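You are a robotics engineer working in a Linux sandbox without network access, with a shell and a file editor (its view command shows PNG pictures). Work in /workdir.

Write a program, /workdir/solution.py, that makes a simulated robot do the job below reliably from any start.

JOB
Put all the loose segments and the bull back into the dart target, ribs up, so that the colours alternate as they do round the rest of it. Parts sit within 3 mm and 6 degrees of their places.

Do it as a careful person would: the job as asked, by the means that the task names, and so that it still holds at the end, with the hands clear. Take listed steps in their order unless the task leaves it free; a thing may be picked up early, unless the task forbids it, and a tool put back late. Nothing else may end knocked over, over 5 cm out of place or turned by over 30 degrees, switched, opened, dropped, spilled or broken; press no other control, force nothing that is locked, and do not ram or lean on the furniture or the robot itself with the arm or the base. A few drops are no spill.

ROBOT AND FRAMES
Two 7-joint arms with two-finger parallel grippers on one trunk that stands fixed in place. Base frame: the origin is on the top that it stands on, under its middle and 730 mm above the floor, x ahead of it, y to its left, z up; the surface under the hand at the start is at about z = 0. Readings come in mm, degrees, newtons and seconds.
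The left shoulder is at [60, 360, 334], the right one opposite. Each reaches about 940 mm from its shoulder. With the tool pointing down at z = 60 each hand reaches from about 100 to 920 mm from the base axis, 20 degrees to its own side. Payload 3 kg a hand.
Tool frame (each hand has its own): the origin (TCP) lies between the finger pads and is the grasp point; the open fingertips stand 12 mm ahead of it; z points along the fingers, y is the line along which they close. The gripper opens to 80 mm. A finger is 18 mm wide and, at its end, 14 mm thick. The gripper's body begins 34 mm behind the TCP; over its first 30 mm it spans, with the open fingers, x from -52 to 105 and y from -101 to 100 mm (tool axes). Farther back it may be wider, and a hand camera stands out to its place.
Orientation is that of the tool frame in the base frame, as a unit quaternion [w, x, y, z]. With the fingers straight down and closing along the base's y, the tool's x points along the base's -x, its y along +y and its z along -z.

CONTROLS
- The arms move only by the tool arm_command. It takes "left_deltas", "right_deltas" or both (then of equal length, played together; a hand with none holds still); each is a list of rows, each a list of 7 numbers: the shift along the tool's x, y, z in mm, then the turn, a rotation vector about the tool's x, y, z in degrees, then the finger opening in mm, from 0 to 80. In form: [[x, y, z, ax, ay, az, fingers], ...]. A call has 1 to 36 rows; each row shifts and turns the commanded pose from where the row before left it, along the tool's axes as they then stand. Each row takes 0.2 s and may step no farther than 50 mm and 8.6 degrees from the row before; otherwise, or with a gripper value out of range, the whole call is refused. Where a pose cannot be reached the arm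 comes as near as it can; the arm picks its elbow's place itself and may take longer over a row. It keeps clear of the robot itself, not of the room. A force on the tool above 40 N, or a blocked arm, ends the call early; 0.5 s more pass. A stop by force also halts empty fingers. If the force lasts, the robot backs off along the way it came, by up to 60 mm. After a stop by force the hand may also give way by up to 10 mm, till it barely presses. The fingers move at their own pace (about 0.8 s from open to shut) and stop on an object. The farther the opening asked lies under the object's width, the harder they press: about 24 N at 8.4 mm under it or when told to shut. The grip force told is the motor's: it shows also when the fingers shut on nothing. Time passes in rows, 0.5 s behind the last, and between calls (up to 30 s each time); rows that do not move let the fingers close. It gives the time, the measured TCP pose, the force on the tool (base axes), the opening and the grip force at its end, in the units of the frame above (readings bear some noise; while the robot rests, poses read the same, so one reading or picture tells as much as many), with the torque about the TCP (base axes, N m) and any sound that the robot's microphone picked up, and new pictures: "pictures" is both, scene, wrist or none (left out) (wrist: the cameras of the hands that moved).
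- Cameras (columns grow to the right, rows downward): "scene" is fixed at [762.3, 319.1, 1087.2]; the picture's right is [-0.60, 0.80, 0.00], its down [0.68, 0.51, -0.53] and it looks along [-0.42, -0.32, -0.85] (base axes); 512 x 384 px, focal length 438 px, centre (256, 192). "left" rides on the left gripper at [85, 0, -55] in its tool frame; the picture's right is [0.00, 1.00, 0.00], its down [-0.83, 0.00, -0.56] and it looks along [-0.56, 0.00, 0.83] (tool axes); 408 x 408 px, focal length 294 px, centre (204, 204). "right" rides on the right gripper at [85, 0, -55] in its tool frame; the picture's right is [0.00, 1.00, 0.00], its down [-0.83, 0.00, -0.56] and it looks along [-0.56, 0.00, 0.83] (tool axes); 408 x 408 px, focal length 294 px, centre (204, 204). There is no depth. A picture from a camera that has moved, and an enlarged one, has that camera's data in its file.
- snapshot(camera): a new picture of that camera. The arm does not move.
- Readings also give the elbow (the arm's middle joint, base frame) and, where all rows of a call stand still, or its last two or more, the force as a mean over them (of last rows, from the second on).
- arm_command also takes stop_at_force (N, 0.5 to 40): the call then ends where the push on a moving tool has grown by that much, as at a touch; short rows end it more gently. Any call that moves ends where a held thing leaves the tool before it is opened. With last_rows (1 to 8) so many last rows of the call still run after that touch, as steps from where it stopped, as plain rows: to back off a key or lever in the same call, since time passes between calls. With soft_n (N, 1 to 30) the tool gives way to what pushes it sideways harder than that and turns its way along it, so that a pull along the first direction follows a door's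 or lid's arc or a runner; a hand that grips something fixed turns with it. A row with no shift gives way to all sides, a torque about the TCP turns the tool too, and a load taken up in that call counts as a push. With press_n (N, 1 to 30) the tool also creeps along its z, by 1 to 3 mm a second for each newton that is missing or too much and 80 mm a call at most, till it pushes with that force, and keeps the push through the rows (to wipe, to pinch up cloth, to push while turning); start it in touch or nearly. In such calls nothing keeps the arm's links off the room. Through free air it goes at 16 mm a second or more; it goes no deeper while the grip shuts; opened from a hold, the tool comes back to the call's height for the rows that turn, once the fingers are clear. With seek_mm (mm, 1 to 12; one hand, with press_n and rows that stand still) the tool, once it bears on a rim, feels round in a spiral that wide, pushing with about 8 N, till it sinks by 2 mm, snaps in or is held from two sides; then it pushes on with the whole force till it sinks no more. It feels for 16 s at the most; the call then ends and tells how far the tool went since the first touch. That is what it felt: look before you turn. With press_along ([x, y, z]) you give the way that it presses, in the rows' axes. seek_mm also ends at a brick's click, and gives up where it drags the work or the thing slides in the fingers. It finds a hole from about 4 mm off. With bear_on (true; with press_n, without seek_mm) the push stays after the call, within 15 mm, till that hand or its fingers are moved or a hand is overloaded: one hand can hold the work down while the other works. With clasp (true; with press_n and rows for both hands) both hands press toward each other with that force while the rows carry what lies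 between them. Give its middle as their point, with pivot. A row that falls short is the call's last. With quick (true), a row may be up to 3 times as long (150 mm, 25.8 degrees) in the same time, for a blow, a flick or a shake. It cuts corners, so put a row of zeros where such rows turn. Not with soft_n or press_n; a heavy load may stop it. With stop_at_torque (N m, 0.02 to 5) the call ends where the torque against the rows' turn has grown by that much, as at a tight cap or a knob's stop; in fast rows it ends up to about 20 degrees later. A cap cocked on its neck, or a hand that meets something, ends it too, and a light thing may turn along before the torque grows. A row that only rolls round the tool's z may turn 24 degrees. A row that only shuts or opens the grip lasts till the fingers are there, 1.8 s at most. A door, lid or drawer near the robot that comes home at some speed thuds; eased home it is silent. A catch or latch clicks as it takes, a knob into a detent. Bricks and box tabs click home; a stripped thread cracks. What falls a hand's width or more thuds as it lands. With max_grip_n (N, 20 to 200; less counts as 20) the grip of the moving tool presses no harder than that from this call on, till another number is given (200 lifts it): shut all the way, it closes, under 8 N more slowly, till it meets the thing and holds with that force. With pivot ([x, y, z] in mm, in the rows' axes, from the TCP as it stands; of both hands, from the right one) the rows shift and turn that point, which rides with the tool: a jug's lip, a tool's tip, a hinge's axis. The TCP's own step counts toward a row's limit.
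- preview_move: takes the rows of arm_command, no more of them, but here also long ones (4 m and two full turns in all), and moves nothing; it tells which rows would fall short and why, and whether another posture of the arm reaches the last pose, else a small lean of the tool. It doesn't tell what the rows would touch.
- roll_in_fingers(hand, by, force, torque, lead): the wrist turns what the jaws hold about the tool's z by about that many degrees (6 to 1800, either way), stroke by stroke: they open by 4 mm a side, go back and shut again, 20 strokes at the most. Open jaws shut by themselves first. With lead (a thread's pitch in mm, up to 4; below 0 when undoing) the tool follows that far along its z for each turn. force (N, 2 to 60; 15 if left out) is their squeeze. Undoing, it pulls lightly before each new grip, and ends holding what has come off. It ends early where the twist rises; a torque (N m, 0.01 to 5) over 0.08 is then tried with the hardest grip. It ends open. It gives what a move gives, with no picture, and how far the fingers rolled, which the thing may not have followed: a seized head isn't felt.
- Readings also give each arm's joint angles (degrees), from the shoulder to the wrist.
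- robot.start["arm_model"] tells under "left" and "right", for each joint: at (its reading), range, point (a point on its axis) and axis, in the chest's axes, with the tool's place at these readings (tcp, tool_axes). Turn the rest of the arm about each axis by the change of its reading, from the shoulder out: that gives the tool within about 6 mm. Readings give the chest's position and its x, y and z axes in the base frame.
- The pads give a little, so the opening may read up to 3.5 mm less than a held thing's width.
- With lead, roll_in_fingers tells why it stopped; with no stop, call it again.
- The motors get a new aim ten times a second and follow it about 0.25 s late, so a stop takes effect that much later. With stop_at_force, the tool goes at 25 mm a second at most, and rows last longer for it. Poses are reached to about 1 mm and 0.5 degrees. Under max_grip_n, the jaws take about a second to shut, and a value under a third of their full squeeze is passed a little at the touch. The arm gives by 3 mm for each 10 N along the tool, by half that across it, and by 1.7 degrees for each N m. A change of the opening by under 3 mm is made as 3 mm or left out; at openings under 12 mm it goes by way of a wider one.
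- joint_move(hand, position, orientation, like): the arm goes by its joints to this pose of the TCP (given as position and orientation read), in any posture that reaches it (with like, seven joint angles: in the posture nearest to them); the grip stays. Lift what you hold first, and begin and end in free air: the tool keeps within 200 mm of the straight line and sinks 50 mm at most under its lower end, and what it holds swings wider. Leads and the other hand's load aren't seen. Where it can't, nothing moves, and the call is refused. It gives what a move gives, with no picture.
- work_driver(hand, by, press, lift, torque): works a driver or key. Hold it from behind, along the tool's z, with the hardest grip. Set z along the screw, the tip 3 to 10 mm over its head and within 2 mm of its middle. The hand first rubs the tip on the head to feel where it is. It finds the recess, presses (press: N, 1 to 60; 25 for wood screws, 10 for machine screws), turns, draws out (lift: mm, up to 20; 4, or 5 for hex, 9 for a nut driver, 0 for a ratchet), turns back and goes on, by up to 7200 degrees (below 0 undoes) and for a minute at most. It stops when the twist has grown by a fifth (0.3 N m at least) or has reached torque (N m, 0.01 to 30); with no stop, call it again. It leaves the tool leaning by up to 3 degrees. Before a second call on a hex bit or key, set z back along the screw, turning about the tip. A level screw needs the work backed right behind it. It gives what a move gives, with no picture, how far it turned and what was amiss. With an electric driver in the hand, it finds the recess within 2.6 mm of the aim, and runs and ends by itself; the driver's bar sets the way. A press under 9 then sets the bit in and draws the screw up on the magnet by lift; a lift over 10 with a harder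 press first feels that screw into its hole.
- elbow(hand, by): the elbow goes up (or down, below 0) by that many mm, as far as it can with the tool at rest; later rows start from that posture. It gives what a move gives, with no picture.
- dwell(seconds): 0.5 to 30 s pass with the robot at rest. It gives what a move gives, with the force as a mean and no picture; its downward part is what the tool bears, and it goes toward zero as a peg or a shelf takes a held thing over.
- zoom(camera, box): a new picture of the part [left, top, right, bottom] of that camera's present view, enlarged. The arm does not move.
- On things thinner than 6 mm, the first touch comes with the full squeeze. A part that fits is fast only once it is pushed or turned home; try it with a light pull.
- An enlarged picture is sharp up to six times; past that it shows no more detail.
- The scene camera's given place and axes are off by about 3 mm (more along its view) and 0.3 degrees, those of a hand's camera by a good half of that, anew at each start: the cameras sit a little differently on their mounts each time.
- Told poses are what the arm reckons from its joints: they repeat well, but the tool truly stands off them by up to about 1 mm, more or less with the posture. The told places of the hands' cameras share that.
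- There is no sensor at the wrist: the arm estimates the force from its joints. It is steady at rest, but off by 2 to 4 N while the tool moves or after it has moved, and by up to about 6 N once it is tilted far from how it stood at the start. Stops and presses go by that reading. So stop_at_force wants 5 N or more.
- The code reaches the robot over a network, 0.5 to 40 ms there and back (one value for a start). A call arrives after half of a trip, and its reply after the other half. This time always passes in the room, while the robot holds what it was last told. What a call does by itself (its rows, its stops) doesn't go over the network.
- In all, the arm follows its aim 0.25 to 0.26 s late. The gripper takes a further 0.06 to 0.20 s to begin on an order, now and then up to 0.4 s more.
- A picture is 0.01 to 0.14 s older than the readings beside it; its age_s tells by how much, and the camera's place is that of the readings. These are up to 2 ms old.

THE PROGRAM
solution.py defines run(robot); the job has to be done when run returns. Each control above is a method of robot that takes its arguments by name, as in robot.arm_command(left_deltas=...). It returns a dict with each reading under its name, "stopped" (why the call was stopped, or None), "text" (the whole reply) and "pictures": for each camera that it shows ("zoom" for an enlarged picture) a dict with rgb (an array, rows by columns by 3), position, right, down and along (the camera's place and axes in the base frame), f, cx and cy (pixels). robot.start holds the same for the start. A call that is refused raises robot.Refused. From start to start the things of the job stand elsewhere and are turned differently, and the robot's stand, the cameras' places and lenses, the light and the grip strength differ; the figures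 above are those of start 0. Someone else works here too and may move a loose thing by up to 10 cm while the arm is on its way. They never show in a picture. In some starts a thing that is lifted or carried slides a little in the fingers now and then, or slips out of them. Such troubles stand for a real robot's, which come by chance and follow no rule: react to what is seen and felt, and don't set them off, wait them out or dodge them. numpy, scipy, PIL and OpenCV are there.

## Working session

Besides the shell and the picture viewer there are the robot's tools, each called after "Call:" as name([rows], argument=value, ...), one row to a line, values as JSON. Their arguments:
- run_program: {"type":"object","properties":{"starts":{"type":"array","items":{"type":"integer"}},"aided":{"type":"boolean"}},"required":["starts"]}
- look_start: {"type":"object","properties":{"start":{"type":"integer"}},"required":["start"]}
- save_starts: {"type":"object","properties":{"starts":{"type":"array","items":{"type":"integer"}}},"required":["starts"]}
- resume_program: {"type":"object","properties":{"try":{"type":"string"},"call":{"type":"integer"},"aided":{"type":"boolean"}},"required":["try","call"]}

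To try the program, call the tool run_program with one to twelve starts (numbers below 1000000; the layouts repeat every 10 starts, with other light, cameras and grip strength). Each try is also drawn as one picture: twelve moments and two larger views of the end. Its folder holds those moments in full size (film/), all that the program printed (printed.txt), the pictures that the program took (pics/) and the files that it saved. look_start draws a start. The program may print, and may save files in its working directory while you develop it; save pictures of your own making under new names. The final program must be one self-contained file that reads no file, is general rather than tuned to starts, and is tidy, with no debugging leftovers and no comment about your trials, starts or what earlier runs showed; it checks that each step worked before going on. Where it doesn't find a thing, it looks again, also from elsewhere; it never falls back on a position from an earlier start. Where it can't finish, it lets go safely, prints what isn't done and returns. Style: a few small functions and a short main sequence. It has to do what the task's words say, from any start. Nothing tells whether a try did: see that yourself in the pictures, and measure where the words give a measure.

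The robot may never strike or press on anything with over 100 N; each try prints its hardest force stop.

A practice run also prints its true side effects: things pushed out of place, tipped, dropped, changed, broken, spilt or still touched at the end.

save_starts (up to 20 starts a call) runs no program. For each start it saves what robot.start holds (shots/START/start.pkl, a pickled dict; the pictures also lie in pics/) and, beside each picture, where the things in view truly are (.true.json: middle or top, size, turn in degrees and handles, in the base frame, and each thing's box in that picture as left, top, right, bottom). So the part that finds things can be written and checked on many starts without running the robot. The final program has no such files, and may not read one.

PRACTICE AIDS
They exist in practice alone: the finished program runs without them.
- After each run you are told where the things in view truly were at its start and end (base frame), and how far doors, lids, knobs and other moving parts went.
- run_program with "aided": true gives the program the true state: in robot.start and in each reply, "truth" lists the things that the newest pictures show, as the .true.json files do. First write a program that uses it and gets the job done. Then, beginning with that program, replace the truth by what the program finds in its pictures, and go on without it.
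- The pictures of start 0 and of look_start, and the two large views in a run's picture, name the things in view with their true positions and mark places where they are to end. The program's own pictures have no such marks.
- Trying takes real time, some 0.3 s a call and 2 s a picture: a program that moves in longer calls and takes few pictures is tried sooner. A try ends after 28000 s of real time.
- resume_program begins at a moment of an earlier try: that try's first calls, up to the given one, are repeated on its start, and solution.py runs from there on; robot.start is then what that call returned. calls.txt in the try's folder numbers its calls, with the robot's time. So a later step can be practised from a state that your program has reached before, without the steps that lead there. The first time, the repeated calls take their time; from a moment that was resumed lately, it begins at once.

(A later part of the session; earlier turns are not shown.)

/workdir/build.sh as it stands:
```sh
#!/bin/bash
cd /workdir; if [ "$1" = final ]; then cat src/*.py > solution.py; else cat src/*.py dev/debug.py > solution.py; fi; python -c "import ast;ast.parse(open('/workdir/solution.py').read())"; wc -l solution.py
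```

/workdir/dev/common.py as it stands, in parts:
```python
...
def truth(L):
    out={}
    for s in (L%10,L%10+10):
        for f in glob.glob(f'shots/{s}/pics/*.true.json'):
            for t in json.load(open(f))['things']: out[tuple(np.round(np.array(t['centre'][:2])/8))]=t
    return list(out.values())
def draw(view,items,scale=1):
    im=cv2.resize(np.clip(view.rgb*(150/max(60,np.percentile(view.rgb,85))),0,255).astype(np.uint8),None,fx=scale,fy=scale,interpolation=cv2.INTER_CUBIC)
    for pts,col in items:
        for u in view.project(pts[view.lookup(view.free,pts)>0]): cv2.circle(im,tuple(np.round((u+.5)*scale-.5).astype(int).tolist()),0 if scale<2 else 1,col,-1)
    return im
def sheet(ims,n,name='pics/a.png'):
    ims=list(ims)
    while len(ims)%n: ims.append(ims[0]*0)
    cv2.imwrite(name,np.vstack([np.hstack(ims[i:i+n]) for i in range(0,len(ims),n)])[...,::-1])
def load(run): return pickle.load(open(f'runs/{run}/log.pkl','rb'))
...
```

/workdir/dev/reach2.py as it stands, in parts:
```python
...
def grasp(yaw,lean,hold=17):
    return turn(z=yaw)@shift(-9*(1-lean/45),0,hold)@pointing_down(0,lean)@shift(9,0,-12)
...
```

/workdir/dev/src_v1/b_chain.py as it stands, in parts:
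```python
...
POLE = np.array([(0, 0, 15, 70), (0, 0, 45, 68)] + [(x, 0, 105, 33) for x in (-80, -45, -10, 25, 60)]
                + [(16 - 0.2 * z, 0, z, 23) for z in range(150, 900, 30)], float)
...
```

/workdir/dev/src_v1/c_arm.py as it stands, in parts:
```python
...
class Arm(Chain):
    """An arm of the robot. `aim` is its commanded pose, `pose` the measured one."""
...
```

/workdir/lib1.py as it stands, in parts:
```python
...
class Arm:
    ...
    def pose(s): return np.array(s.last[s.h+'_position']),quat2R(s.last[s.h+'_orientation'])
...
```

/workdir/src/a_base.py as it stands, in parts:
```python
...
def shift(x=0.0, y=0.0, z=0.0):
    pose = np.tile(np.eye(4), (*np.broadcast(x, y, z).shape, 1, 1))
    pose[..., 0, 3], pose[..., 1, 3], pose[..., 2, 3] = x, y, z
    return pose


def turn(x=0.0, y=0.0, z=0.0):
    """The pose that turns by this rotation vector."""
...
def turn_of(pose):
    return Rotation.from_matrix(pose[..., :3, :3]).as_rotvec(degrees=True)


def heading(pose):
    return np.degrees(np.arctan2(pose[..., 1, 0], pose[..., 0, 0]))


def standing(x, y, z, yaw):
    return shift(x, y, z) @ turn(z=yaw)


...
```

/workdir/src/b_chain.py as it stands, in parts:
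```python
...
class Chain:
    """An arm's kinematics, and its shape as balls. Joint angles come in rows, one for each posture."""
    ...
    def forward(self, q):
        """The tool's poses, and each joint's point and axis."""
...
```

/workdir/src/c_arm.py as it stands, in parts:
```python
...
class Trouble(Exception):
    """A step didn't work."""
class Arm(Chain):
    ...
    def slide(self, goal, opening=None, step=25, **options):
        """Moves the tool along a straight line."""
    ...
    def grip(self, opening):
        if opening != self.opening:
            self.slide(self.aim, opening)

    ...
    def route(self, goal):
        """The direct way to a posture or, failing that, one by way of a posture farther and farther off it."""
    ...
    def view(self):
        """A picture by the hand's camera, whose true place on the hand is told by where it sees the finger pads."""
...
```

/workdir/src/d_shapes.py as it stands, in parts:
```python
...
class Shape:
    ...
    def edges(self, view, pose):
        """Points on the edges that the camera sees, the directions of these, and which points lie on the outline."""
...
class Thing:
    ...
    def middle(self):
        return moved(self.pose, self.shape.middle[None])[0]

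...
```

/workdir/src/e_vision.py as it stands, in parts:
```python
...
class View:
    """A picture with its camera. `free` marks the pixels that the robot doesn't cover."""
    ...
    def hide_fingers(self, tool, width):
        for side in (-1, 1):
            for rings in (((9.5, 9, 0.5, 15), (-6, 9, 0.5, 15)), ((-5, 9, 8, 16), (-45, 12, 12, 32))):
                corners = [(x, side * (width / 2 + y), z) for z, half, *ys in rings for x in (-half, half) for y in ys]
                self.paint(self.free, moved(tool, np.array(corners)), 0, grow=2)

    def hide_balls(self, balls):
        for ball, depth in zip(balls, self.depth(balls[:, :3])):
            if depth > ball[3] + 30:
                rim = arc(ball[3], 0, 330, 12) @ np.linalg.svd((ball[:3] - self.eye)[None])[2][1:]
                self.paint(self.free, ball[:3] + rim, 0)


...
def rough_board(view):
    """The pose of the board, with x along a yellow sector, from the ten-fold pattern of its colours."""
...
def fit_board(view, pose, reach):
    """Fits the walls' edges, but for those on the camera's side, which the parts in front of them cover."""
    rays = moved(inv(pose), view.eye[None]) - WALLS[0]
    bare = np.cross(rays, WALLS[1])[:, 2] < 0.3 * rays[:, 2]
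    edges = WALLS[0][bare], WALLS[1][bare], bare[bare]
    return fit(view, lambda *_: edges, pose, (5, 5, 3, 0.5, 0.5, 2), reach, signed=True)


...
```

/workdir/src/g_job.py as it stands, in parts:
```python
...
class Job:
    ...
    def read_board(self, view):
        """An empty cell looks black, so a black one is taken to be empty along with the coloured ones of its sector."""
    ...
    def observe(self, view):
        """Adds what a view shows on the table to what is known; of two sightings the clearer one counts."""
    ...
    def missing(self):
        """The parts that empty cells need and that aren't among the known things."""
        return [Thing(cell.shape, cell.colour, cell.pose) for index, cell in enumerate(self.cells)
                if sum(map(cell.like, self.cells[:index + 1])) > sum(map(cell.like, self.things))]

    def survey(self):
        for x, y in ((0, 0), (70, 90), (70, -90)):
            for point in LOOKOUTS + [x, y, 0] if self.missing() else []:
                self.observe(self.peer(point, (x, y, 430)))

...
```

```bash
cd /workdir && cat > dev/debug.py <<'EOF'


# ======== dev only
import pickle, time, builtins
np.set_printoptions(precision=1, suppress=True, linewidth=200)
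LOG, _calls, _state, _file = [], [0], {"t": 0, "carries": 0}, open("dev.txt", "w")
def say(*a, **k): builtins.print(*a, file=_file, flush=True, **k)
def print(*a): say("\n!!", *a); builtins.print(*a)
def _wrap(cls, name, after=None, before=None):
    f = getattr(cls, name)
    def g(self, *a, **k):
        if before: before(self, *a)
        r = f(self, *a, **k)
        if after: after(self, r, *a)
        return r
    setattr(cls, name, g)
def _6(p): return np.r_[p[:3, 3], turn_of(p)]
def _ln(t): return round(np.degrees(np.arcsin(np.clip(t[2, 0], -1, 1))))
_note = Arm.note
def note(self, reply):
    _note(self, reply); self.reply = reply; _calls[0] += reply is not self.robot.start; _state["t"] = reply["time"]
    s = reply.get("stopped")
    if s and not any(w in s for w in ("it sank and bears", "changed by as much")): say("\n    STOP", round(reply["time"]), "call", _calls[0], s[:170], self.pose[:3, 3], self.width)
    for line in reply.get("text", "").split("\n"):
        if "sound" in line.lower() or "thud" in line: say("\n    SOUND", line[:120])
Arm.note = note
_vi = View.__init__
def vi(self, picture):
    _calls[0] += 1; _vi(self, picture); self.n = len(LOG); LOG.append(dict(picture=picture, fits=[]))
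View.__init__ = vi
def _things(j): return {k: [(t.shape.name, t.colour, t.pose.copy()) for t in getattr(j, k)] for k in ("things", "fixed", "filled", "cells")}
_wrap(Arm, "view", lambda a, v: LOG[v.n].update(arm=a.name, tool=a.pose, width=a.width, q=a.q, camera=v.camera))
_wrap(Job, "find_board", lambda j, r: (say("board", _6(j.board), len(j.cells)), LOG[0].update(board=j.board)))
_wrap(Job, "survey", lambda j, r, *a: (LOG[0].update(survey=_things(j), n=len(LOG)), say("survey", len(LOG), "views", len([t for t in j.things if t.shape is not BLOCK]), "parts", len([t for t in j.things if t.shape is BLOCK]), "blocks", [f"{t} {t.score:.2f}" for t in j.things if t.score < .35])))
def _move(j, m):
    t, u = m.part.pose @ m.grasp.take, m.goal.pose @ m.grasp.put
    say(f"\n[v{len(LOG)} t{_state['t']:.0f} c{_calls[0]}] {m.part} {m.arm.name[0]} y{(heading(t) - heading(m.part.pose)) % 360:.0f} l{_ln(t)}>{_ln(u)} w{m.grasp.width:.0f}/{m.grasp.opening:.0f} c{m.cost:.1f} ->", m.goal.pose[:2, 3], "RELAY" * int(m.goal.pose[2, 3] < 3), end='')
_wrap(Job, "approach", before=_move)
_wrap(Job, "search", before=lambda j, p: say("\n  search", p, "c", _calls[0], "v", len(LOG), end=''))
def _inspected(j, r, p, point): LOG[-1].update(inspect=dict(_state.pop("locate", {}), colour=p.colour, shape=p.shape.name, point=point, known=_state["known"])); say("\n   inspect", point, r, "v", len(LOG), p.middle if r else "", "x,z", p.pose[:3, 0] * 10, p.pose[:3, 2] * 10, end='')
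_wrap(Job, "inspect", _inspected, lambda j, p, point: _state.update(known=_things(j)))
_locate, _refit, _fit = locate, refit, fit
def locate(views, images, shape, point):
    r = _locate(views, images, shape, point); _state["locate"] = dict(views=[v.n for v in views], pose=r[0], score=r[1]); say(f"\n   locate {len(views)} views {r[1]:.2f}", end=''); return r
def refit(view, part):
    was, _state["found"] = part.pose, []; r = _refit(view, part); LOG[view.n]["refit"] = (part.shape.name, part.colour, was, part.pose)
    say(" refit", _6(inv(was) @ part.pose)[[0, 1, 5]], " ".join(f"{f:.2f}"[1:] for f in np.reshape(_state["found"], (-1, 2)).max(1)), end=''); return r
def fit(view, edges, pose, spread, reach, signed=False):
    r = _fit(view, edges, pose, spread, reach, signed)
    if spread[-1] == 8: _state["found"].append(r[1])
    elif spread[0] not in (2, 3):
        LOG[view.n]["fits"].append((getattr(edges, "__self__", None) and edges.__self__.name, pose, r[0], r[1]))
        say(" |", "B" if signed else "P", _6(inv(pose) @ r[0])[:3 if signed else 6], round(r[1], 2), end='')
    return r
def _touched(a, r, goal): _state["goal"] = goal; say(f" T{(a.pose - goal)[2, 3]:.1f}", end='')
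_wrap(Arm, "touch", _touched)
_wrap(Job, "pick", lambda j, r, m: say(f" w{m.arm.width:.1f}", end=''))
_wrap(Arm, "seek", lambda a, r: say(" SEEK", (a.pose - _state["goal"])[:3, 3], end=''))
def _drop(arm, q, pose=None):
    if len(arm.load) and sys._getframe(2).f_code.co_name == "insert":
        _state["carries"] += 1
        if _state["carries"] in DROPS:
            rng = np.random.default_rng(_state["carries"] + int(abs(arm.pose[0, 3]) * 10))
            share = rng.uniform(*DROPS[_state["carries"]])
            stops = [arm.q] + arm.route(q); k = share * (len(stops) - 1); i = min(int(k), len(stops) - 2)
            mid = stops[i] + (k - i) * (stops[i + 1] - stops[i]); load, arm.load = arm.load, arm.load[:0]
            _travel(arm, mid)
            goal = shift(*rng.normal(0, 12, 2), 0) @ arm.aim @ turn(z=rng.normal(0, 5))
            say("\n  INJECTED DROP at", arm.pose[:3, 3], "c", _calls[0]); arm.slide(goal, arm.width + 16); arm.grip(0); arm.load = load
            raise Trouble("the part slipped out")
import sys
_travel = Arm.travel
_wrap(Arm, "travel", before=_drop)
_run = run
def run(robot):
    t = time.time()
    try: _run(robot)
    finally: pickle.dump(LOG, open("log.pkl", "wb")); say("\nwall", round(time.time() - t), "cpu", round(time.process_time()), "robot", round(_state["t"]))
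DROPS = {}
EOF
./build.sh; ls runs | tail -30; cat dev/scenes.py dev/survey.py; ls runs/011_start16
```

```text
1344 solution.py
002_start1
003_start0
004_start0
005_start1
006_start0
007_start0
008_start0
009_start0
010_start0
011_start10
011_start11
011_start12
011_start13
011_start14
011_start15
011_start16
011_start17
011_start18
011_start19
012_start0
013_start0
014_start1
014_start2
014_start3
014_start4
014_start5
015_start0
016_start0
exec(open('dev/common.py').read())
out={}
for s in range(10,20):
    P=pickle.load(open(f'runs/011_start{s}/survey.pkl','rb')); d=pickle.load(open(f'shots/{s}/start.pkl','rb'))
    ch={h:Chain(d,h) for h in('left','right')}
    B,m=rough_board(View(P.pop('scene')[0])); views={}
    for k,(p,ql,qr) in P.items():
        v=View(p); h='left' if k[1]>0 else 'right'; v.hide_fingers(ch[h].forward(ql if h=='left' else qr)[0][0],80)
        v.hide_balls(np.vstack([ch['left'].foot,ch['right'].foot,POLE])); views[k]=v
    v=views[460,170 if B[1,3]>0 else -170]; B1,m1=rough_board(v); B2,sc=fit_board(v,B1,4)
    class R: start=d
    j=Job(R); j.board=standing(*B2[:2,3],0,heading(B2)); cells=empty_cells(v,B2)
    for c in cells: c.pose=j.board@inv(B2)@c.pose
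    for v in views.values(): j.observe(v)
    out[s-10]=dict(board=j.board,cells=[(c.shape.name,c.colour,c.pose) for c in cells],things=[(c.shape.name,c.colour,c.pose) for c in j.things])
    print(s,len(cells),len([t for t in j.things if t.shape is not BLOCK]),len(j.things),[str(t) for t in j.things if t.shape in (RING,PLUG)], [len([t for t in j.things if t.like(c)])-len([t for t in cells if t.like(c)]) for c in cells])
pickle.dump(out,open('dev/scenes.pkl','wb'))
exec(open('dev/common.py').read())
good=[];bad=[]
for s in map(int,sys.argv[1:]):
    P=pickle.load(open(f'runs/011_start{s}/survey.pkl','rb')); d=pickle.load(open(f'shots/{s}/start.pkl','rb'))
    ch={h:Chain(d,h) for h in('left','right')}; T=truth(s); t0=time.time()
    B,m=rough_board(View(P.pop('scene')[0])); views={}
    for k,(p,ql,qr) in P.items():
        v=View(p); h='left' if k[1]>0 else 'right'; v.hide_fingers(ch[h].forward(ql if h=='left' else qr)[0][0],80)
        v.hide_balls(np.vstack([ch['left'].foot,ch['right'].foot,POLE])); views[k]=v
    v=views[460,170 if B[1,3]>0 else -170]; B1,m1=rough_board(v); B2,sc=fit_board(v,B1,4)
    print(s,B[:2,3],round(m),B1[:2,3],round(m1),B2[:3,3],turn_of(B2),round(sc,2)); ims=[]; seen={}; extra=[]
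    for k,v in views.items():
        th=things_on_table(v,B2)
        for t in th:
            c=moved(t.pose,t.shape.middle[None])[0]; g=min(T,key=lambda g:norm(c[:2]-g['centre'][:2])); e=norm(c[:2]-g['centre'][:2])
            if t.shape is BLOCK: extra.append('B%d/%d'%(heading(turn(z=np.degrees(np.arctan2(*(c-B2[:3,3])[1::-1])))),apart(t.pose,B2)))
            elif e<12 and g['name'].split()[-1 if t.shape.round else 0] in t.shape.name:
                dy=(heading(t.pose)-g['yaw']-90+180)%360-180; seen.setdefault(id(g),[]).append((t.score,e,0 if t.shape.round else dy,t.colour,*t.failed))
            else: extra.append('%s %s %.2f(%.2f %.2f %.2f)@%d,%d%s'%(t.colour,t.shape.name.split()[-1 if t.shape.round else 0],t.score,*t.failed,*c[:2],'!!' if e<12 else '')) if not (t.shape.round and t.score>.3 and e>12) else None
        ims.append(draw(v,[(moved(t.pose,t.shape.edges(v,t.pose)[0]),(255,0,255)) for t in th]))
    b=[max(x) for x in seen.values()]
    print('  found',len(b),'min score %.2f'%min(x[0] for x in b),'max e %.1f'%max(x[1] for x in b),'yaw errs',sorted(int(abs(x[2])) for x in b)[-3:],'worst',np.array(min(min(x) for x in seen.values())[4:]),'%.1fs'%(time.time()-t0))
    print('  ',sorted(set(x for x in extra if x[0]=='B'))[:0],[x for x in extra if x[0]!='B'],[ (g['name'],g['centre']) for g in T if id(g) not in seen and min(norm(np.subtract(g['centre'],h['centre'])) if id(h) in seen else 99 for h in T)>5],len([x for x in extra if x[0]=='B']))
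sheet(ims,4)
calls.txt
film
film.png
pics
printed.txt
solution.py
survey.pkl
```

```bash
cd /workdir && cat > dev/survey.py <<'EOF'
exec(open('dev/common.py').read())
for s in map(int,sys.argv[1:]):
    P=pickle.load(open(f'runs/011_start{s}/survey.pkl','rb')); d=pickle.load(open(f'shots/{s}/start.pkl','rb'))
    ch={h:Chain(d,h) for h in('left','right')}; T=truth(s); t0=time.time()
    B,m=rough_board(View(P.pop('scene')[0])); views={}
    for k,(p,ql,qr) in P.items():
        v=View(p); h='left' if k[1]>0 else 'right'; v.hide_fingers(ch[h].forward(ql if h=='left' else qr)[0][0],80)
        v.hide_balls(np.vstack([ch['left'].foot,ch['right'].foot,POLE])); views[k]=v
    v=views[460,170 if B[1,3]>0 else -170]; B1,m1=rough_board(v); B2,sc=fit_board(v,B1,4)
    class R: start=d
    j=Job(R); j.board=standing(*B2[:2,3],0,heading(B2)); j.read_board(v)
    for v in views.values(): j.observe(v)
    parts=[t for t in j.things if t.shape is not BLOCK]; odd=[]; yaws=[]
    for t in parts:
        g=min(T,key=lambda g:norm(t.middle[:2]-g['centre'][:2])); e=norm(t.middle[:2]-g['centre'][:2])
        if e<12 and g['name'].split()[-1 if t.shape.round else 0] in t.shape.name: yaws.append(0 if t.shape.round else int(abs((heading(t.pose)-g['yaw']-90+180)%360-180)))
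        else: odd.append(f'{t} {t.score:.2f} e{e:.0f}')
    print(s,round(m),round(m1),'%.2f'%sc,'cells',len(j.cells),'parts',len(parts),'blocks',len(j.things)-len(parts),'min %.2f'%min(t.score for t in parts),sorted(yaws)[-3:],'odd',odd,'missing',[str(t) for t in j.missing()],'%.0fs'%(time.time()-t0),flush=True)
EOF
(python dev/survey.py 10 11 12 13 14 > /tmp/s1.txt 2>&1 &) ; python dev/survey.py 15 16 17 18 19; sleep 3; cat /tmp/s1.txt
```

```text
15 3744 3834 0.74 cells 18 parts 18 blocks 4 min 0.51 [1, 1, 1] odd ['red bull plug at 280, 540 0.76 e65', 'green bull ring at 252, -254 0.73 e84'] missing [] 6s
16 3872 3884 0.80 cells 18 parts 17 blocks 4 min 0.50 [1, 1, 1] odd ['red bull plug at 239, 42 0.70 e61'] missing ['green bull ring at 401, -191'] 5s
17 3589 3829 0.74 cells 18 parts 18 blocks 4 min 0.57 [1, 1, 1] odd ['red bull plug at 468, 216 0.63 e60', 'green bull ring at 205, -487 0.75 e77'] missing [] 5s
18 2946 3623 0.87 cells 18 parts 19 blocks 4 min 0.31 [1, 1, 2] odd ['red bull plug at 542, 178 0.68 e98', 'green bull ring at 480, -471 0.51 e89', 'black narrow segment at 173, -65 0.31 e132'] missing [] 5s
19 3792 3850 0.78 cells 18 parts 18 blocks 4 min 0.35 [0, 1, 98] odd ['red bull plug at 555, 192 0.75 e102', 'green bull ring at 551, -530 0.54 e91'] missing [] 5s
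10 2155 3888 0.64 cells 18 parts 18 blocks 4 min 0.41 [1, 1, 1] odd ['red bull plug at 388, 218 0.77 e51', 'green bull ring at 567, -536 0.57 e94'] missing [] 6s
11 3409 3810 0.66 cells 18 parts 18 blocks 4 min 0.41 [1, 1, 1] odd ['red bull plug at 251, 259 0.69 e49'] missing [] 6s
12 3761 3905 0.72 cells 18 parts 18 blocks 4 min 0.31 [1, 1, 100] odd ['red bull plug at 593, 251 0.67 e160', 'green bull ring at 462, -545 0.67 e95'] missing [] 7s
13 3822 3868 0.70 cells 18 parts 18 blocks 4 min 0.52 [0, 0, 3] odd ['red bull plug at 413, 86 0.72 e48'] missing [] 5s
14 3655 3842 0.59 cells 18 parts 18 blocks 4 min 0.49 [1, 1, 175] odd ['red bull plug at 239, 331 0.66 e176', 'green bull ring at 171, -640 0.69 e126'] missing [] 4s
```

```bash
cd /workdir && cat > dev/t.py <<'EOF'
exec(open('dev/common.py').read())
s=16
P=pickle.load(open(f'runs/011_start{s}/survey.pkl','rb')); P.pop('scene')
ims=[]
for k,(p,ql,qr) in P.items():
    v=View(p); im=draw(v,[]); cv2.putText(im,str(k),(5,20),0,.6,(255,0,255),2); ims.append(im)
sheet(ims,4)
print([ (g['name'],g['centre']) for g in truth(6)])
EOF
python dev/t.py
```

```text
[('narrow segment', [414.0, 298.0, 13.0]), ('short ring segment', [490.0, -569.0, 13.0]), ('wide segment', [168.0, 164.0, 13.0]), ('long ring segment', [332.0, 94.0, 13.0]), ('narrow segment', [334.0, -545.0, 13.0]), ('short ring segment', [177.0, -340.0, 13.0]), ('wide segment', [485.0, -480.0, 13.0]), ('long ring segment', [230.0, -544.0, 13.0]), ('narrow segment', [510.0, 93.0, 13.0]), ('short ring segment', [260.0, 99.0, 13.0]), ('wide segment', [333.0, -632.0, 13.0]), ('long ring segment', [279.0, -464.0, 13.0]), ('narrow segment', [204.0, 298.0, 13.0]), ('short ring segment', [121.0, 71.0, 13.0]), ('wide segment', [121.0, -524.0, 13.0]), ('long ring segment',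 [477.0, 198.0, 13.0])]
```

View /workdir/pics/a.png

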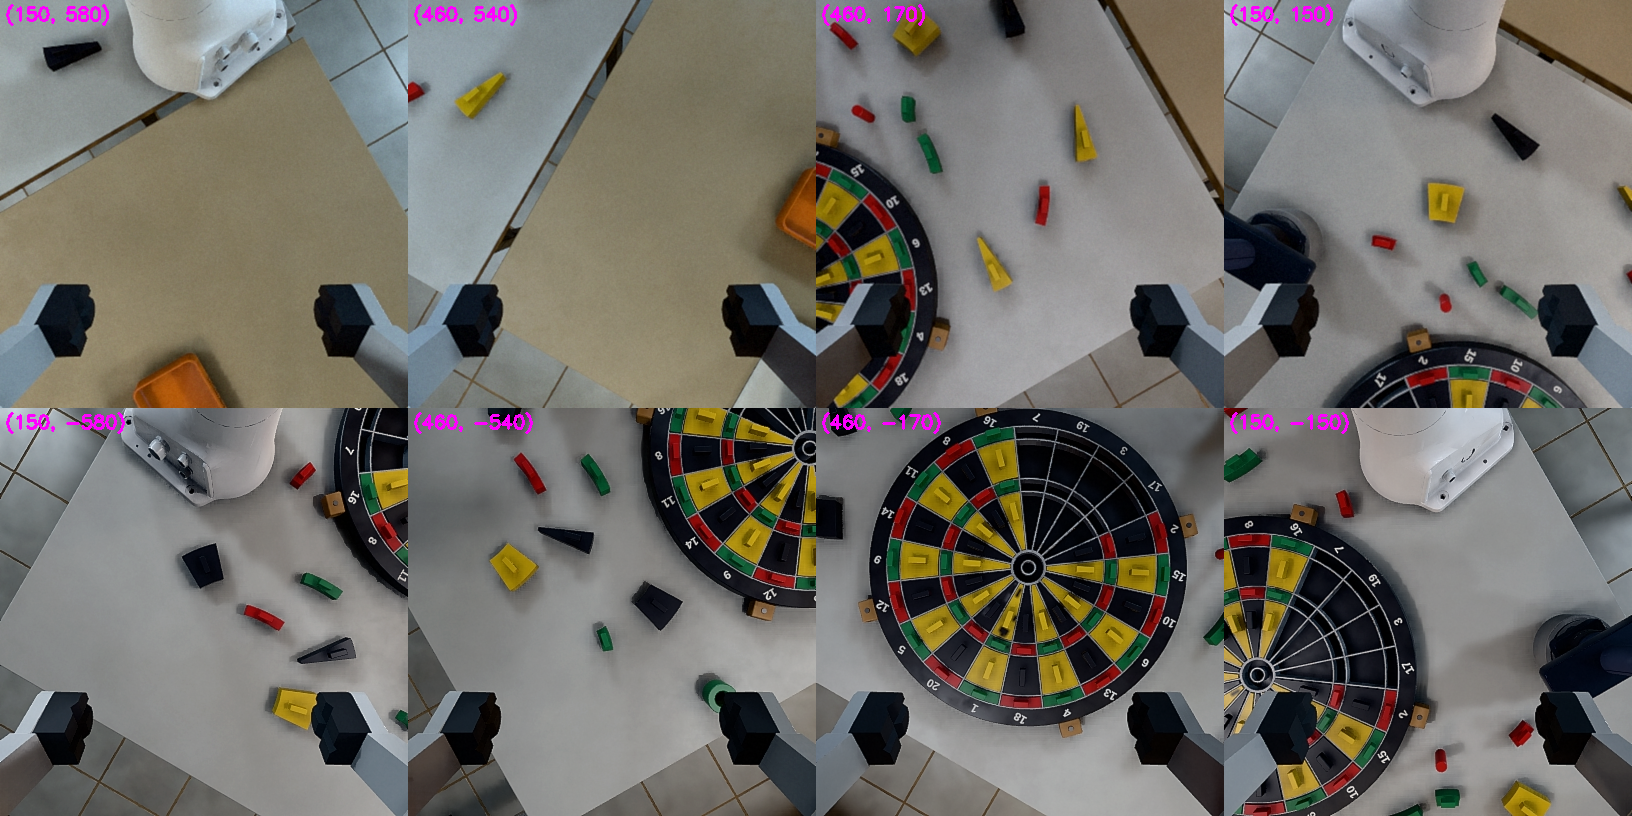

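Call:
run_program(starts=[22,27,28,29])

```text
start 22: the program crashed; ended at 71 s after 50 calls; force stops 0; side effects: dart outer3 is still touched; picture: runs/017_start22/film.png
truly, at the start (base frame, mm): narrow segment middle [241.0, 186.0, 13.0], turned 95.0 degrees; short ring segment middle [469.0, -639.0, 13.0], turned -28.0 degrees; wide segment middle [114.0, 153.0, 13.0], turned -159.0 degrees; long ring segment middle [309.0, 87.0, 13.0], turned 25.0 degrees; narrow segment middle [345.0, -554.0, 13.0], turned -86.0 degrees; short ring segment middle [251.0, -440.0, 13.0], turned -34.0 degrees; wide segment middle [530.0, -461.0, 13.0], turned -154.0 degrees; long ring segment middle [223.0, -519.0, 13.0], turned -5.0 degrees; narrow segment middle [551.0, 97.0, 13.0], turned -142.0 degrees; short ring segment middle [396.0, 211.0, 13.0], turned -73.0 degrees; wide segment middle [326.0, -640.0, 13.0], turned -46.0 degrees; long ring segment middle [387.0, -471.0, 13.0], turned 24.0 degrees; narrow segment middle [219.0, 304.0, 13.0], turned -68.0 degrees; short ring segment middle [107.0, 40.0, 13.0], turned 178.0 degrees; wide segment middle [186.0, -655.0, 13.0], turned -126.0 degrees; long ring segment middle [458.0, 59.0, 13.0], turned -8.0 degrees
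truly, at the end (base frame, mm): narrow segment middle [241.0, 186.0, 13.0], turned 95.0 degrees; short ring segment middle [469.0, -639.0, 13.0], turned -28.0 degrees; wide segment middle [114.0, 153.0, 13.0], turned -159.0 degrees; long ring segment middle [309.0, 87.0, 13.0], turned 25.0 degrees; narrow segment middle [345.0, -554.0, 13.0], turned -86.0 degrees; wide segment middle [530.0, -461.0, 13.0], turned -153.0 degrees; narrow segment middle [551.0, 97.0, 13.0], turned -142.0 degrees; short ring segment middle [396.0, 211.0, 13.0], turned -73.0 degrees; wide segment middle [326.0, -640.0, 13.0], turned -46.0 degrees; narrow segment middle [219.0, 304.0, 13.0], turned -68.0 degrees; short ring segment middle [107.0, 40.0, 13.0], turned 178.0 degrees; wide segment middle [186.0, -655.0, 13.0], turned -126.0 degrees; long ring segment middle [458.0, 59.0, 13.0], turned -8.0 degrees; bull ring middle [463.0, -544.0, 13.0], turned 17.0 degrees; bull plug middle [590.0, 251.0, 18.0], turned -50.0 degrees
Traceback (most recent call last):
  File "solution.py", line 1342, in run
    try: _run(robot)
         ~~~~^^^^^^^
  File "solution.py", line 1255, in run
    job.fill_cells()
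    ~~~~~~~~~~~~~~^^
  File "solution.py", line 1236, in fill_cells
    self.pick(move)
    ~~~~~~~~~^^^^^^
  File "solution.py", line 1278, in g
    r = f(self, *a, **k)
  File "solution.py", line 1155, in pick
    self.spots += [part.middle[:2]] * part.stands
                  ~~~~~~~~~~~~~~~~~~^~~~~~~~~~~~~
TypeError: can't multiply sequence by non-int of type 'numpy.bool'

start 27: the program crashed; ended at 67 s after 46 calls; force stops 0; side effects: dart outer3 is still touched; picture: runs/017_start27/film.png
truly, at the start (base frame, mm): narrow segment middle [361.0, 248.0, 13.0], turned -95.0 degrees; short ring segment middle [540.0, -551.0, 13.0], turned 30.0 degrees; wide segment middle [61.0, 221.0, 13.0], turned -133.0 degrees; long ring segment middle [253.0, 53.0, 13.0], turned 29.0 degrees; narrow segment middle [327.0, -575.0, 13.0], turned 62.0 degrees; short ring segment middle [128.0, -485.0, 13.0], turned -128.0 degrees; wide segment middle [495.0, -429.0, 13.0], turned -68.0 degrees; long ring segment middle [182.0, -583.0, 13.0], turned -26.0 degrees; narrow segment middle [444.0, 83.0, 13.0], turned -104.0 degrees; short ring segment middle [248.0, 166.0, 13.0], turned -76.0 degrees; wide segment middle [289.0, -668.0, 13.0], turned -42.0 degrees; long ring segment middle [385.0, -461.0, 13.0], turned 21.0 degrees; narrow segment middle [46.0, 116.0, 13.0], turned -84.0 degrees; short ring segment middle [98.0, 43.0, 13.0], turned 63.0 degrees; wide segment middle [179.0, -670.0, 13.0], turned 128.0 degrees; long ring segment middle [473.0, 156.0, 13.0], turned -11.0 degrees
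truly, at the end (base frame, mm): narrow segment middle [361.0, 248.0, 13.0], turned -95.0 degrees; wide segment middle [61.0, 221.0, 13.0], turned -133.0 degrees; long ring segment middle [253.0, 53.0, 13.0], turned 29.0 degrees; narrow segment middle [327.0, -575.0, 13.0], turned 62.0 degrees; short ring segment middle [128.0, -485.0, 13.0], turned -128.0 degrees; wide segment middle [494.0, -429.0, 13.0], turned -68.0 degrees; long ring segment middle [182.0, -583.0, 13.0], turned -26.0 degrees; narrow segment middle [444.0, 83.0, 13.0], turned -104.0 degrees; short ring segment middle [248.0, 166.0, 13.0], turned -76.0 degrees; wide segment middle [289.0, -668.0, 13.0], turned -42.0 degrees; long ring segment middle [385.0, -461.0, 13.0], turned 21.0 degrees; narrow segment middle [46.0, 116.0, 13.0], turned -84.0 degrees; short ring segment middle [98.0, 43.0, 13.0], turned 63.0 degrees; wide segment middle [179.0, -670.0, 13.0], turned 128.0 degrees; long ring segment middle [473.0, 156.0, 13.0], turned -11.0 degrees; bull ring middle [203.0, -488.0, 13.0], turned 168.0 degrees
Traceback (most recent call last):
  File "solution.py", line 1342, in run
    try: _run(robot)
         ~~~~^^^^^^^
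  File "solution.py", line 1255, in run
    job.fill_cells()
    ~~~~~~~~~~~~~~^^
  File "solution.py", line 1236, in fill_cells
    self.pick(move)
    ~~~~~~~~~^^^^^^
  File "solution.py", line 1278, in g
    r = f(self, *a, **k)
  File "solution.py", line 1155, in pick
    self.spots += [part.middle[:2]] * part.stands
                  ~~~~~~~~~~~~~~~~~~^~~~~~~~~~~~~
TypeError: can't multiply sequence by non-int of type 'numpy.bool'

start 28: the program crashed; ended at 59 s after 44 calls; force stops 0; side effects: dart outer3 is still touched; picture: runs/017_start28/film.png
truly, at the start (base frame, mm): narrow segment middle [246.0, 267.0, 13.0], turned -92.0 degrees; short ring segment middle [434.0, -577.0, 13.0], turned -100.0 degrees; wide segment middle [98.0, 238.0, 13.0], turned -66.0 degrees; long ring segment middle [287.0, 207.0, 13.0], turned -23.0 degrees; narrow segment middle [308.0, -424.0, 13.0], turned 81.0 degrees; short ring segment middle [178.0, -285.0, 13.0], turned -35.0 degrees; wide segment middle [466.0, -383.0, 13.0], turned 47.0 degrees; long ring segment middle [145.0, -445.0, 13.0], turned -8.0 degrees; narrow segment middle [413.0, 203.0, 13.0], turned -144.0 degrees; short ring segment middle [414.0, 286.0, 13.0], turned -82.0 degrees; wide segment middle [366.0, -545.0, 13.0], turned 9.0 degrees; long ring segment middle [238.0, -353.0, 13.0], turned 40.0 degrees; narrow segment middle [275.0, 405.0, 13.0], turned -105.0 degrees; short ring segment middle [99.0, 56.0, 13.0], turned 79.0 degrees; wide segment middle [185.0, -542.0, 13.0], turned 140.0 degrees; long ring segment middle [499.0, 266.0, 13.0], turned -28.0 degrees
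truly, at the end (base frame, mm): narrow segment middle [246.0, 267.0, 13.0], turned -92.0 degrees; short ring segment middle [434.0, -577.0, 13.0], turned -100.0 degrees; wide segment middle [98.0, 238.0, 13.0], turned -66.0 degrees; long ring segment middle [287.0, 207.0, 13.0], turned -23.0 degrees; narrow segment middle [308.0, -424.0, 13.0], turned 81.0 degrees; short ring segment middle [178.0, -285.0, 13.0], turned -35.0 degrees; wide segment middle [466.0, -383.0, 13.0], turned 47.0 degrees; long ring segment middle [145.0, -445.0, 13.0], turned -8.0 degrees; narrow segment middle [413.0, 203.0, 13.0], turned -144.0 degrees; short ring segment middle [414.0, 286.0, 13.0], turned -82.0 degrees; wide segment middle [366.0, -545.0, 13.0], turned 9.0 degrees; long ring segment middle [238.0, -353.0, 13.0], turned 40.0 degrees; narrow segment middle [275.0, 405.0, 13.0], turned -105.0 degrees; short ring segment middle [99.0, 56.0, 13.0], turned 79.0 degrees; wide segment middle [185.0, -542.0, 13.0], turned 140.0 degrees; bull ring middle [482.0, -472.0, 13.0], turned -9.0 degrees
Traceback (most recent call last):
  File "solution.py", line 1342, in run
    try: _run(robot)
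         ~~~~^^^^^^^
  File "solution.py", line 1255, in run
    job.fill_cells()
    ~~~~~~~~~~~~~~^^
  File "solution.py", line 1236, in fill_cells
    self.pick(move)
    ~~~~~~~~~^^^^^^
  File "solution.py", line 1278, in g
    r = f(self, *a, **k)
  File "solution.py", line 1155, in pick
    self.spots += [part.middle[:2]] * part.stands
                  ~~~~~~~~~~~~~~~~~~^~~~~~~~~~~~~
TypeError: can't multiply sequence by non-int of type 'numpy.bool'

start 29: the program crashed; ended at 73 s after 50 calls; force stops 0; side effects: dart outer3 is still touched; picture: runs/017_start29/film.png
truly, at the start (base frame, mm): narrow segment middle [236.0, 143.0, 13.0], turned -77.0 degrees; short ring segment middle [634.0, -577.0, 13.0], turned -17.0 degrees; wide segment middle [145.0, 17.0, 13.0], turned 44.0 degrees; long ring segment middle [389.0, 93.0, 13.0], turned 20.0 degrees; narrow segment middle [379.0, -533.0, 13.0], turned 86.0 degrees; short ring segment middle [245.0, -474.0, 13.0], turned -78.0 degrees; wide segment middle [519.0, -445.0, 13.0], turned -166.0 degrees; long ring segment middle [206.0, -575.0, 13.0], turned 46.0 degrees; narrow segment middle [540.0, 45.0, 13.0], turned -33.0 degrees; short ring segment middle [332.0, 181.0, 13.0], turned -87.0 degrees; wide segment middle [287.0, -622.0, 13.0], turned -74.0 degrees; long ring segment middle [365.0, -458.0, 13.0], turned 19.0 degrees; narrow segment middle [231.0, 297.0, 13.0], turned 51.0 degrees; short ring segment middle [283.0, 52.0, 13.0], turned 87.0 degrees; wide segment middle [53.0, -600.0, 13.0], turned 130.0 degrees; long ring segment middle [454.0, 185.0, 13.0], turned -20.0 degrees
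truly, at the end (base frame, mm): narrow segment middle [236.0, 143.0, 13.0], turned -77.0 degrees; short ring segment middle [634.0, -577.0, 13.0], turned -17.0 degrees; wide segment middle [145.0, 17.0, 13.0], turned 44.0 degrees; long ring segment middle [389.0, 93.0, 13.0], turned 20.0 degrees; narrow segment middle [379.0, -533.0, 13.0], turned 86.0 degrees; short ring segment middle [245.0, -474.0, 13.0], turned -78.0 degrees; wide segment middle [519.0, -445.0, 13.0], turned -166.0 degrees; long ring segment middle [206.0, -575.0, 13.0], turned 46.0 degrees; narrow segment middle [540.0, 45.0, 13.0], turned -33.0 degrees; short ring segment middle [332.0, 181.0, 13.0], turned -87.0 degrees; wide segment middle [287.0, -622.0, 13.0], turned -74.0 degrees; long ring segment middle [365.0, -458.0, 13.0], turned 19.0 degrees; narrow segment middle [231.0, 297.0, 13.0], turned 51.0 degrees; short ring segment middle [283.0, 52.0, 13.0], turned 87.0 degrees; wide segment middle [53.0, -600.0, 13.0], turned 130.0 degrees; long ring segment middle [454.0, 185.0, 13.0], turned -20.0 degrees
Traceback (most recent call last):
  File "solution.py", line 1342, in run
    try: _run(robot)
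         ~~~~^^^^^^^
  File "solution.py", line 1255, in run
    job.fill_cells()
    ~~~~~~~~~~~~~~^^
  File "solution.py", line 1236, in fill_cells
    self.pick(move)
    ~~~~~~~~~^^^^^^
  File "solution.py", line 1278, in g
    r = f(self, *a, **k)
  File "solution.py", line 1155, in pick
    self.spots += [part.middle[:2]] * part.stands
                  ~~~~~~~~~~~~~~~~~~^~~~~~~~~~~~~
TypeError: can't multiply sequence by non-int of type 'numpy.bool'
```

```bash
cd /workdir && python - <<'EOF'
import re
p='src/g_job.py'; s=open(p).read()
s=s.replace("""        self.spots += [part.middle[:2]] * part.stands
""","""        if part.stands:
            self.spots.append(part.middle[:2])
""")
open(p,'w').write(s)
EOF
./build.sh; cat runs/017_start22/dev.txt
```

```text
1345 solution.py
 | B [-0.2  1.5  2.1] 0.61board [ 400.6 -187.6    0.     0.     0.     8.9] 18
survey 10 views 18 parts 4 blocks ['black wide segment at 531, -465 0.31']

[v10 t52 c38] black wide segment at 531, -465 r y90 l26>26 w24/36 c3.5 -> [ 251.  -163.7]  refit [  1.1   2.  -99.6] .39 .37 .36 .94
[v11 t58 c42] black wide segment at 531, -462 r y0 l26>26 w8/20 c4.6 -> [ 251.  -163.7]  refit [-0.3  0.8  0.2] .87 .42 .31 .39 T0.3
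wall 30 cpu 9 robot 71
```

Call:
run_program(starts=[22,27])

```text
start 22: the program ran to its end; ended at 833 s after 529 calls; force stops 0; side effects: none; picture: runs/018_start22/film.png
truly, at the start (base frame, mm): narrow segment middle [241.0, 186.0, 13.0], turned 95.0 degrees; short ring segment middle [469.0, -639.0, 13.0], turned -28.0 degrees; wide segment middle [114.0, 153.0, 13.0], turned -159.0 degrees; long ring segment middle [309.0, 87.0, 13.0], turned 25.0 degrees; narrow segment middle [345.0, -554.0, 13.0], turned -86.0 degrees; short ring segment middle [251.0, -440.0, 13.0], turned -34.0 degrees; wide segment middle [530.0, -461.0, 13.0], turned -154.0 degrees; long ring segment middle [223.0, -519.0, 13.0], turned -5.0 degrees; narrow segment middle [551.0, 97.0, 13.0], turned -142.0 degrees; short ring segment middle [396.0, 211.0, 13.0], turned -73.0 degrees; wide segment middle [326.0, -640.0, 13.0], turned -46.0 degrees; long ring segment middle [387.0, -471.0, 13.0], turned 24.0 degrees; narrow segment middle [219.0, 304.0, 13.0], turned -68.0 degrees; short ring segment middle [107.0, 40.0, 13.0], turned 178.0 degrees; wide segment middle [186.0, -655.0, 13.0], turned -126.0 degrees; long ring segment middle [458.0, 59.0, 13.0], turned -8.0 degrees
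truly, at the end (base frame, mm): narrow segment middle [342.0, -161.0, 21.0], turned 63.0 degrees; short ring segment middle [298.0, -138.0, 21.0], turned 63.0 degrees; wide segment middle [251.0, -213.0, 21.0], turned 99.0 degrees; long ring segment middle [215.0, -220.0, 21.0], turned 99.0 degrees; narrow segment middle [336.0, -180.0, 21.0], turned 81.0 degrees; short ring segment middle [298.0, -242.0, 21.0], turned 117.0 degrees; wide segment middle [251.0, -166.0, 21.0], turned 81.0 degrees; long ring segment middle [234.0, -275.0, 21.0], turned 117.0 degrees; narrow segment middle [336.0, -200.0, 21.0], turned 99.0 degrees; short ring segment middle [287.0, -208.0, 21.0], turned 99.0 degrees; wide segment middle [265.0, -122.0, 21.0], turned 63.0 degrees; long ring segment middle [231.0, -105.0, 21.0], turned 63.0 degrees; narrow segment middle [342.0, -219.0, 21.0], turned 117.0 degrees; short ring segment middle [287.0, -172.0, 21.0], turned 81.0 degrees; wide segment middle [266.0, -259.0, 21.0], turned 117.0 degrees; long ring segment middle [215.0, -161.0, 21.0], turned 81.0 degrees

start 27: the program ran to its end; ended at 964 s after 571 calls; force stops 0; side effects: none; picture: runs/018_start27/film.png
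truly, at the start (base frame, mm): narrow segment middle [361.0, 248.0, 13.0], turned -95.0 degrees; short ring segment middle [540.0, -551.0, 13.0], turned 30.0 degrees; wide segment middle [61.0, 221.0, 13.0], turned -133.0 degrees; long ring segment middle [253.0, 53.0, 13.0], turned 29.0 degrees; narrow segment middle [327.0, -575.0, 13.0], turned 62.0 degrees; short ring segment middle [128.0, -485.0, 13.0], turned -128.0 degrees; wide segment middle [495.0, -429.0, 13.0], turned -68.0 degrees; long ring segment middle [182.0, -583.0, 13.0], turned -26.0 degrees; narrow segment middle [444.0, 83.0, 13.0], turned -104.0 degrees; short ring segment middle [248.0, 166.0, 13.0], turned -76.0 degrees; wide segment middle [289.0, -668.0, 13.0], turned -42.0 degrees; long ring segment middle [385.0, -461.0, 13.0], turned 21.0 degrees; narrow segment middle [46.0, 116.0, 13.0], turned -84.0 degrees; short ring segment middle [98.0, 43.0, 13.0], turned 63.0 degrees; wide segment middle [179.0, -670.0, 13.0], turned 128.0 degrees; long ring segment middle [473.0, 156.0, 13.0], turned -11.0 degrees
truly, at the end (base frame, mm): narrow segment middle [292.0, -160.0, 21.0], turned 62.0 degrees; short ring segment middle [248.0, -139.0, 21.0], turned 63.0 degrees; wide segment middle [202.0, -214.0, 21.0], turned 99.0 degrees; long ring segment middle [166.0, -219.0, 21.0], turned 99.0 degrees; narrow segment middle [286.0, -180.0, 21.0], turned 81.0 degrees; short ring segment middle [248.0, -242.0, 21.0], turned 117.0 degrees; wide segment middle [201.0, -166.0, 21.0], turned 81.0 degrees; long ring segment middle [184.0, -275.0, 21.0], turned 117.0 degrees; narrow segment middle [287.0, -200.0, 21.0], turned 99.0 degrees; short ring segment middle [237.0, -208.0, 21.0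], turned 99.0 degrees; wide segment middle [216.0, -122.0, 21.0], turned 63.0 degrees; long ring segment middle [184.0, -105.0, 21.0], turned 63.0 degrees; narrow segment middle [293.0, -220.0, 21.0], turned 117.0 degrees; short ring segment middle [237.0, -172.0, 21.0], turned 80.0 degrees; wide segment middle [216.0, -259.0, 21.0], turned 117.0 degrees; long ring segment middle [164.0, -160.0, 21.0], turned 81.0 degrees
```

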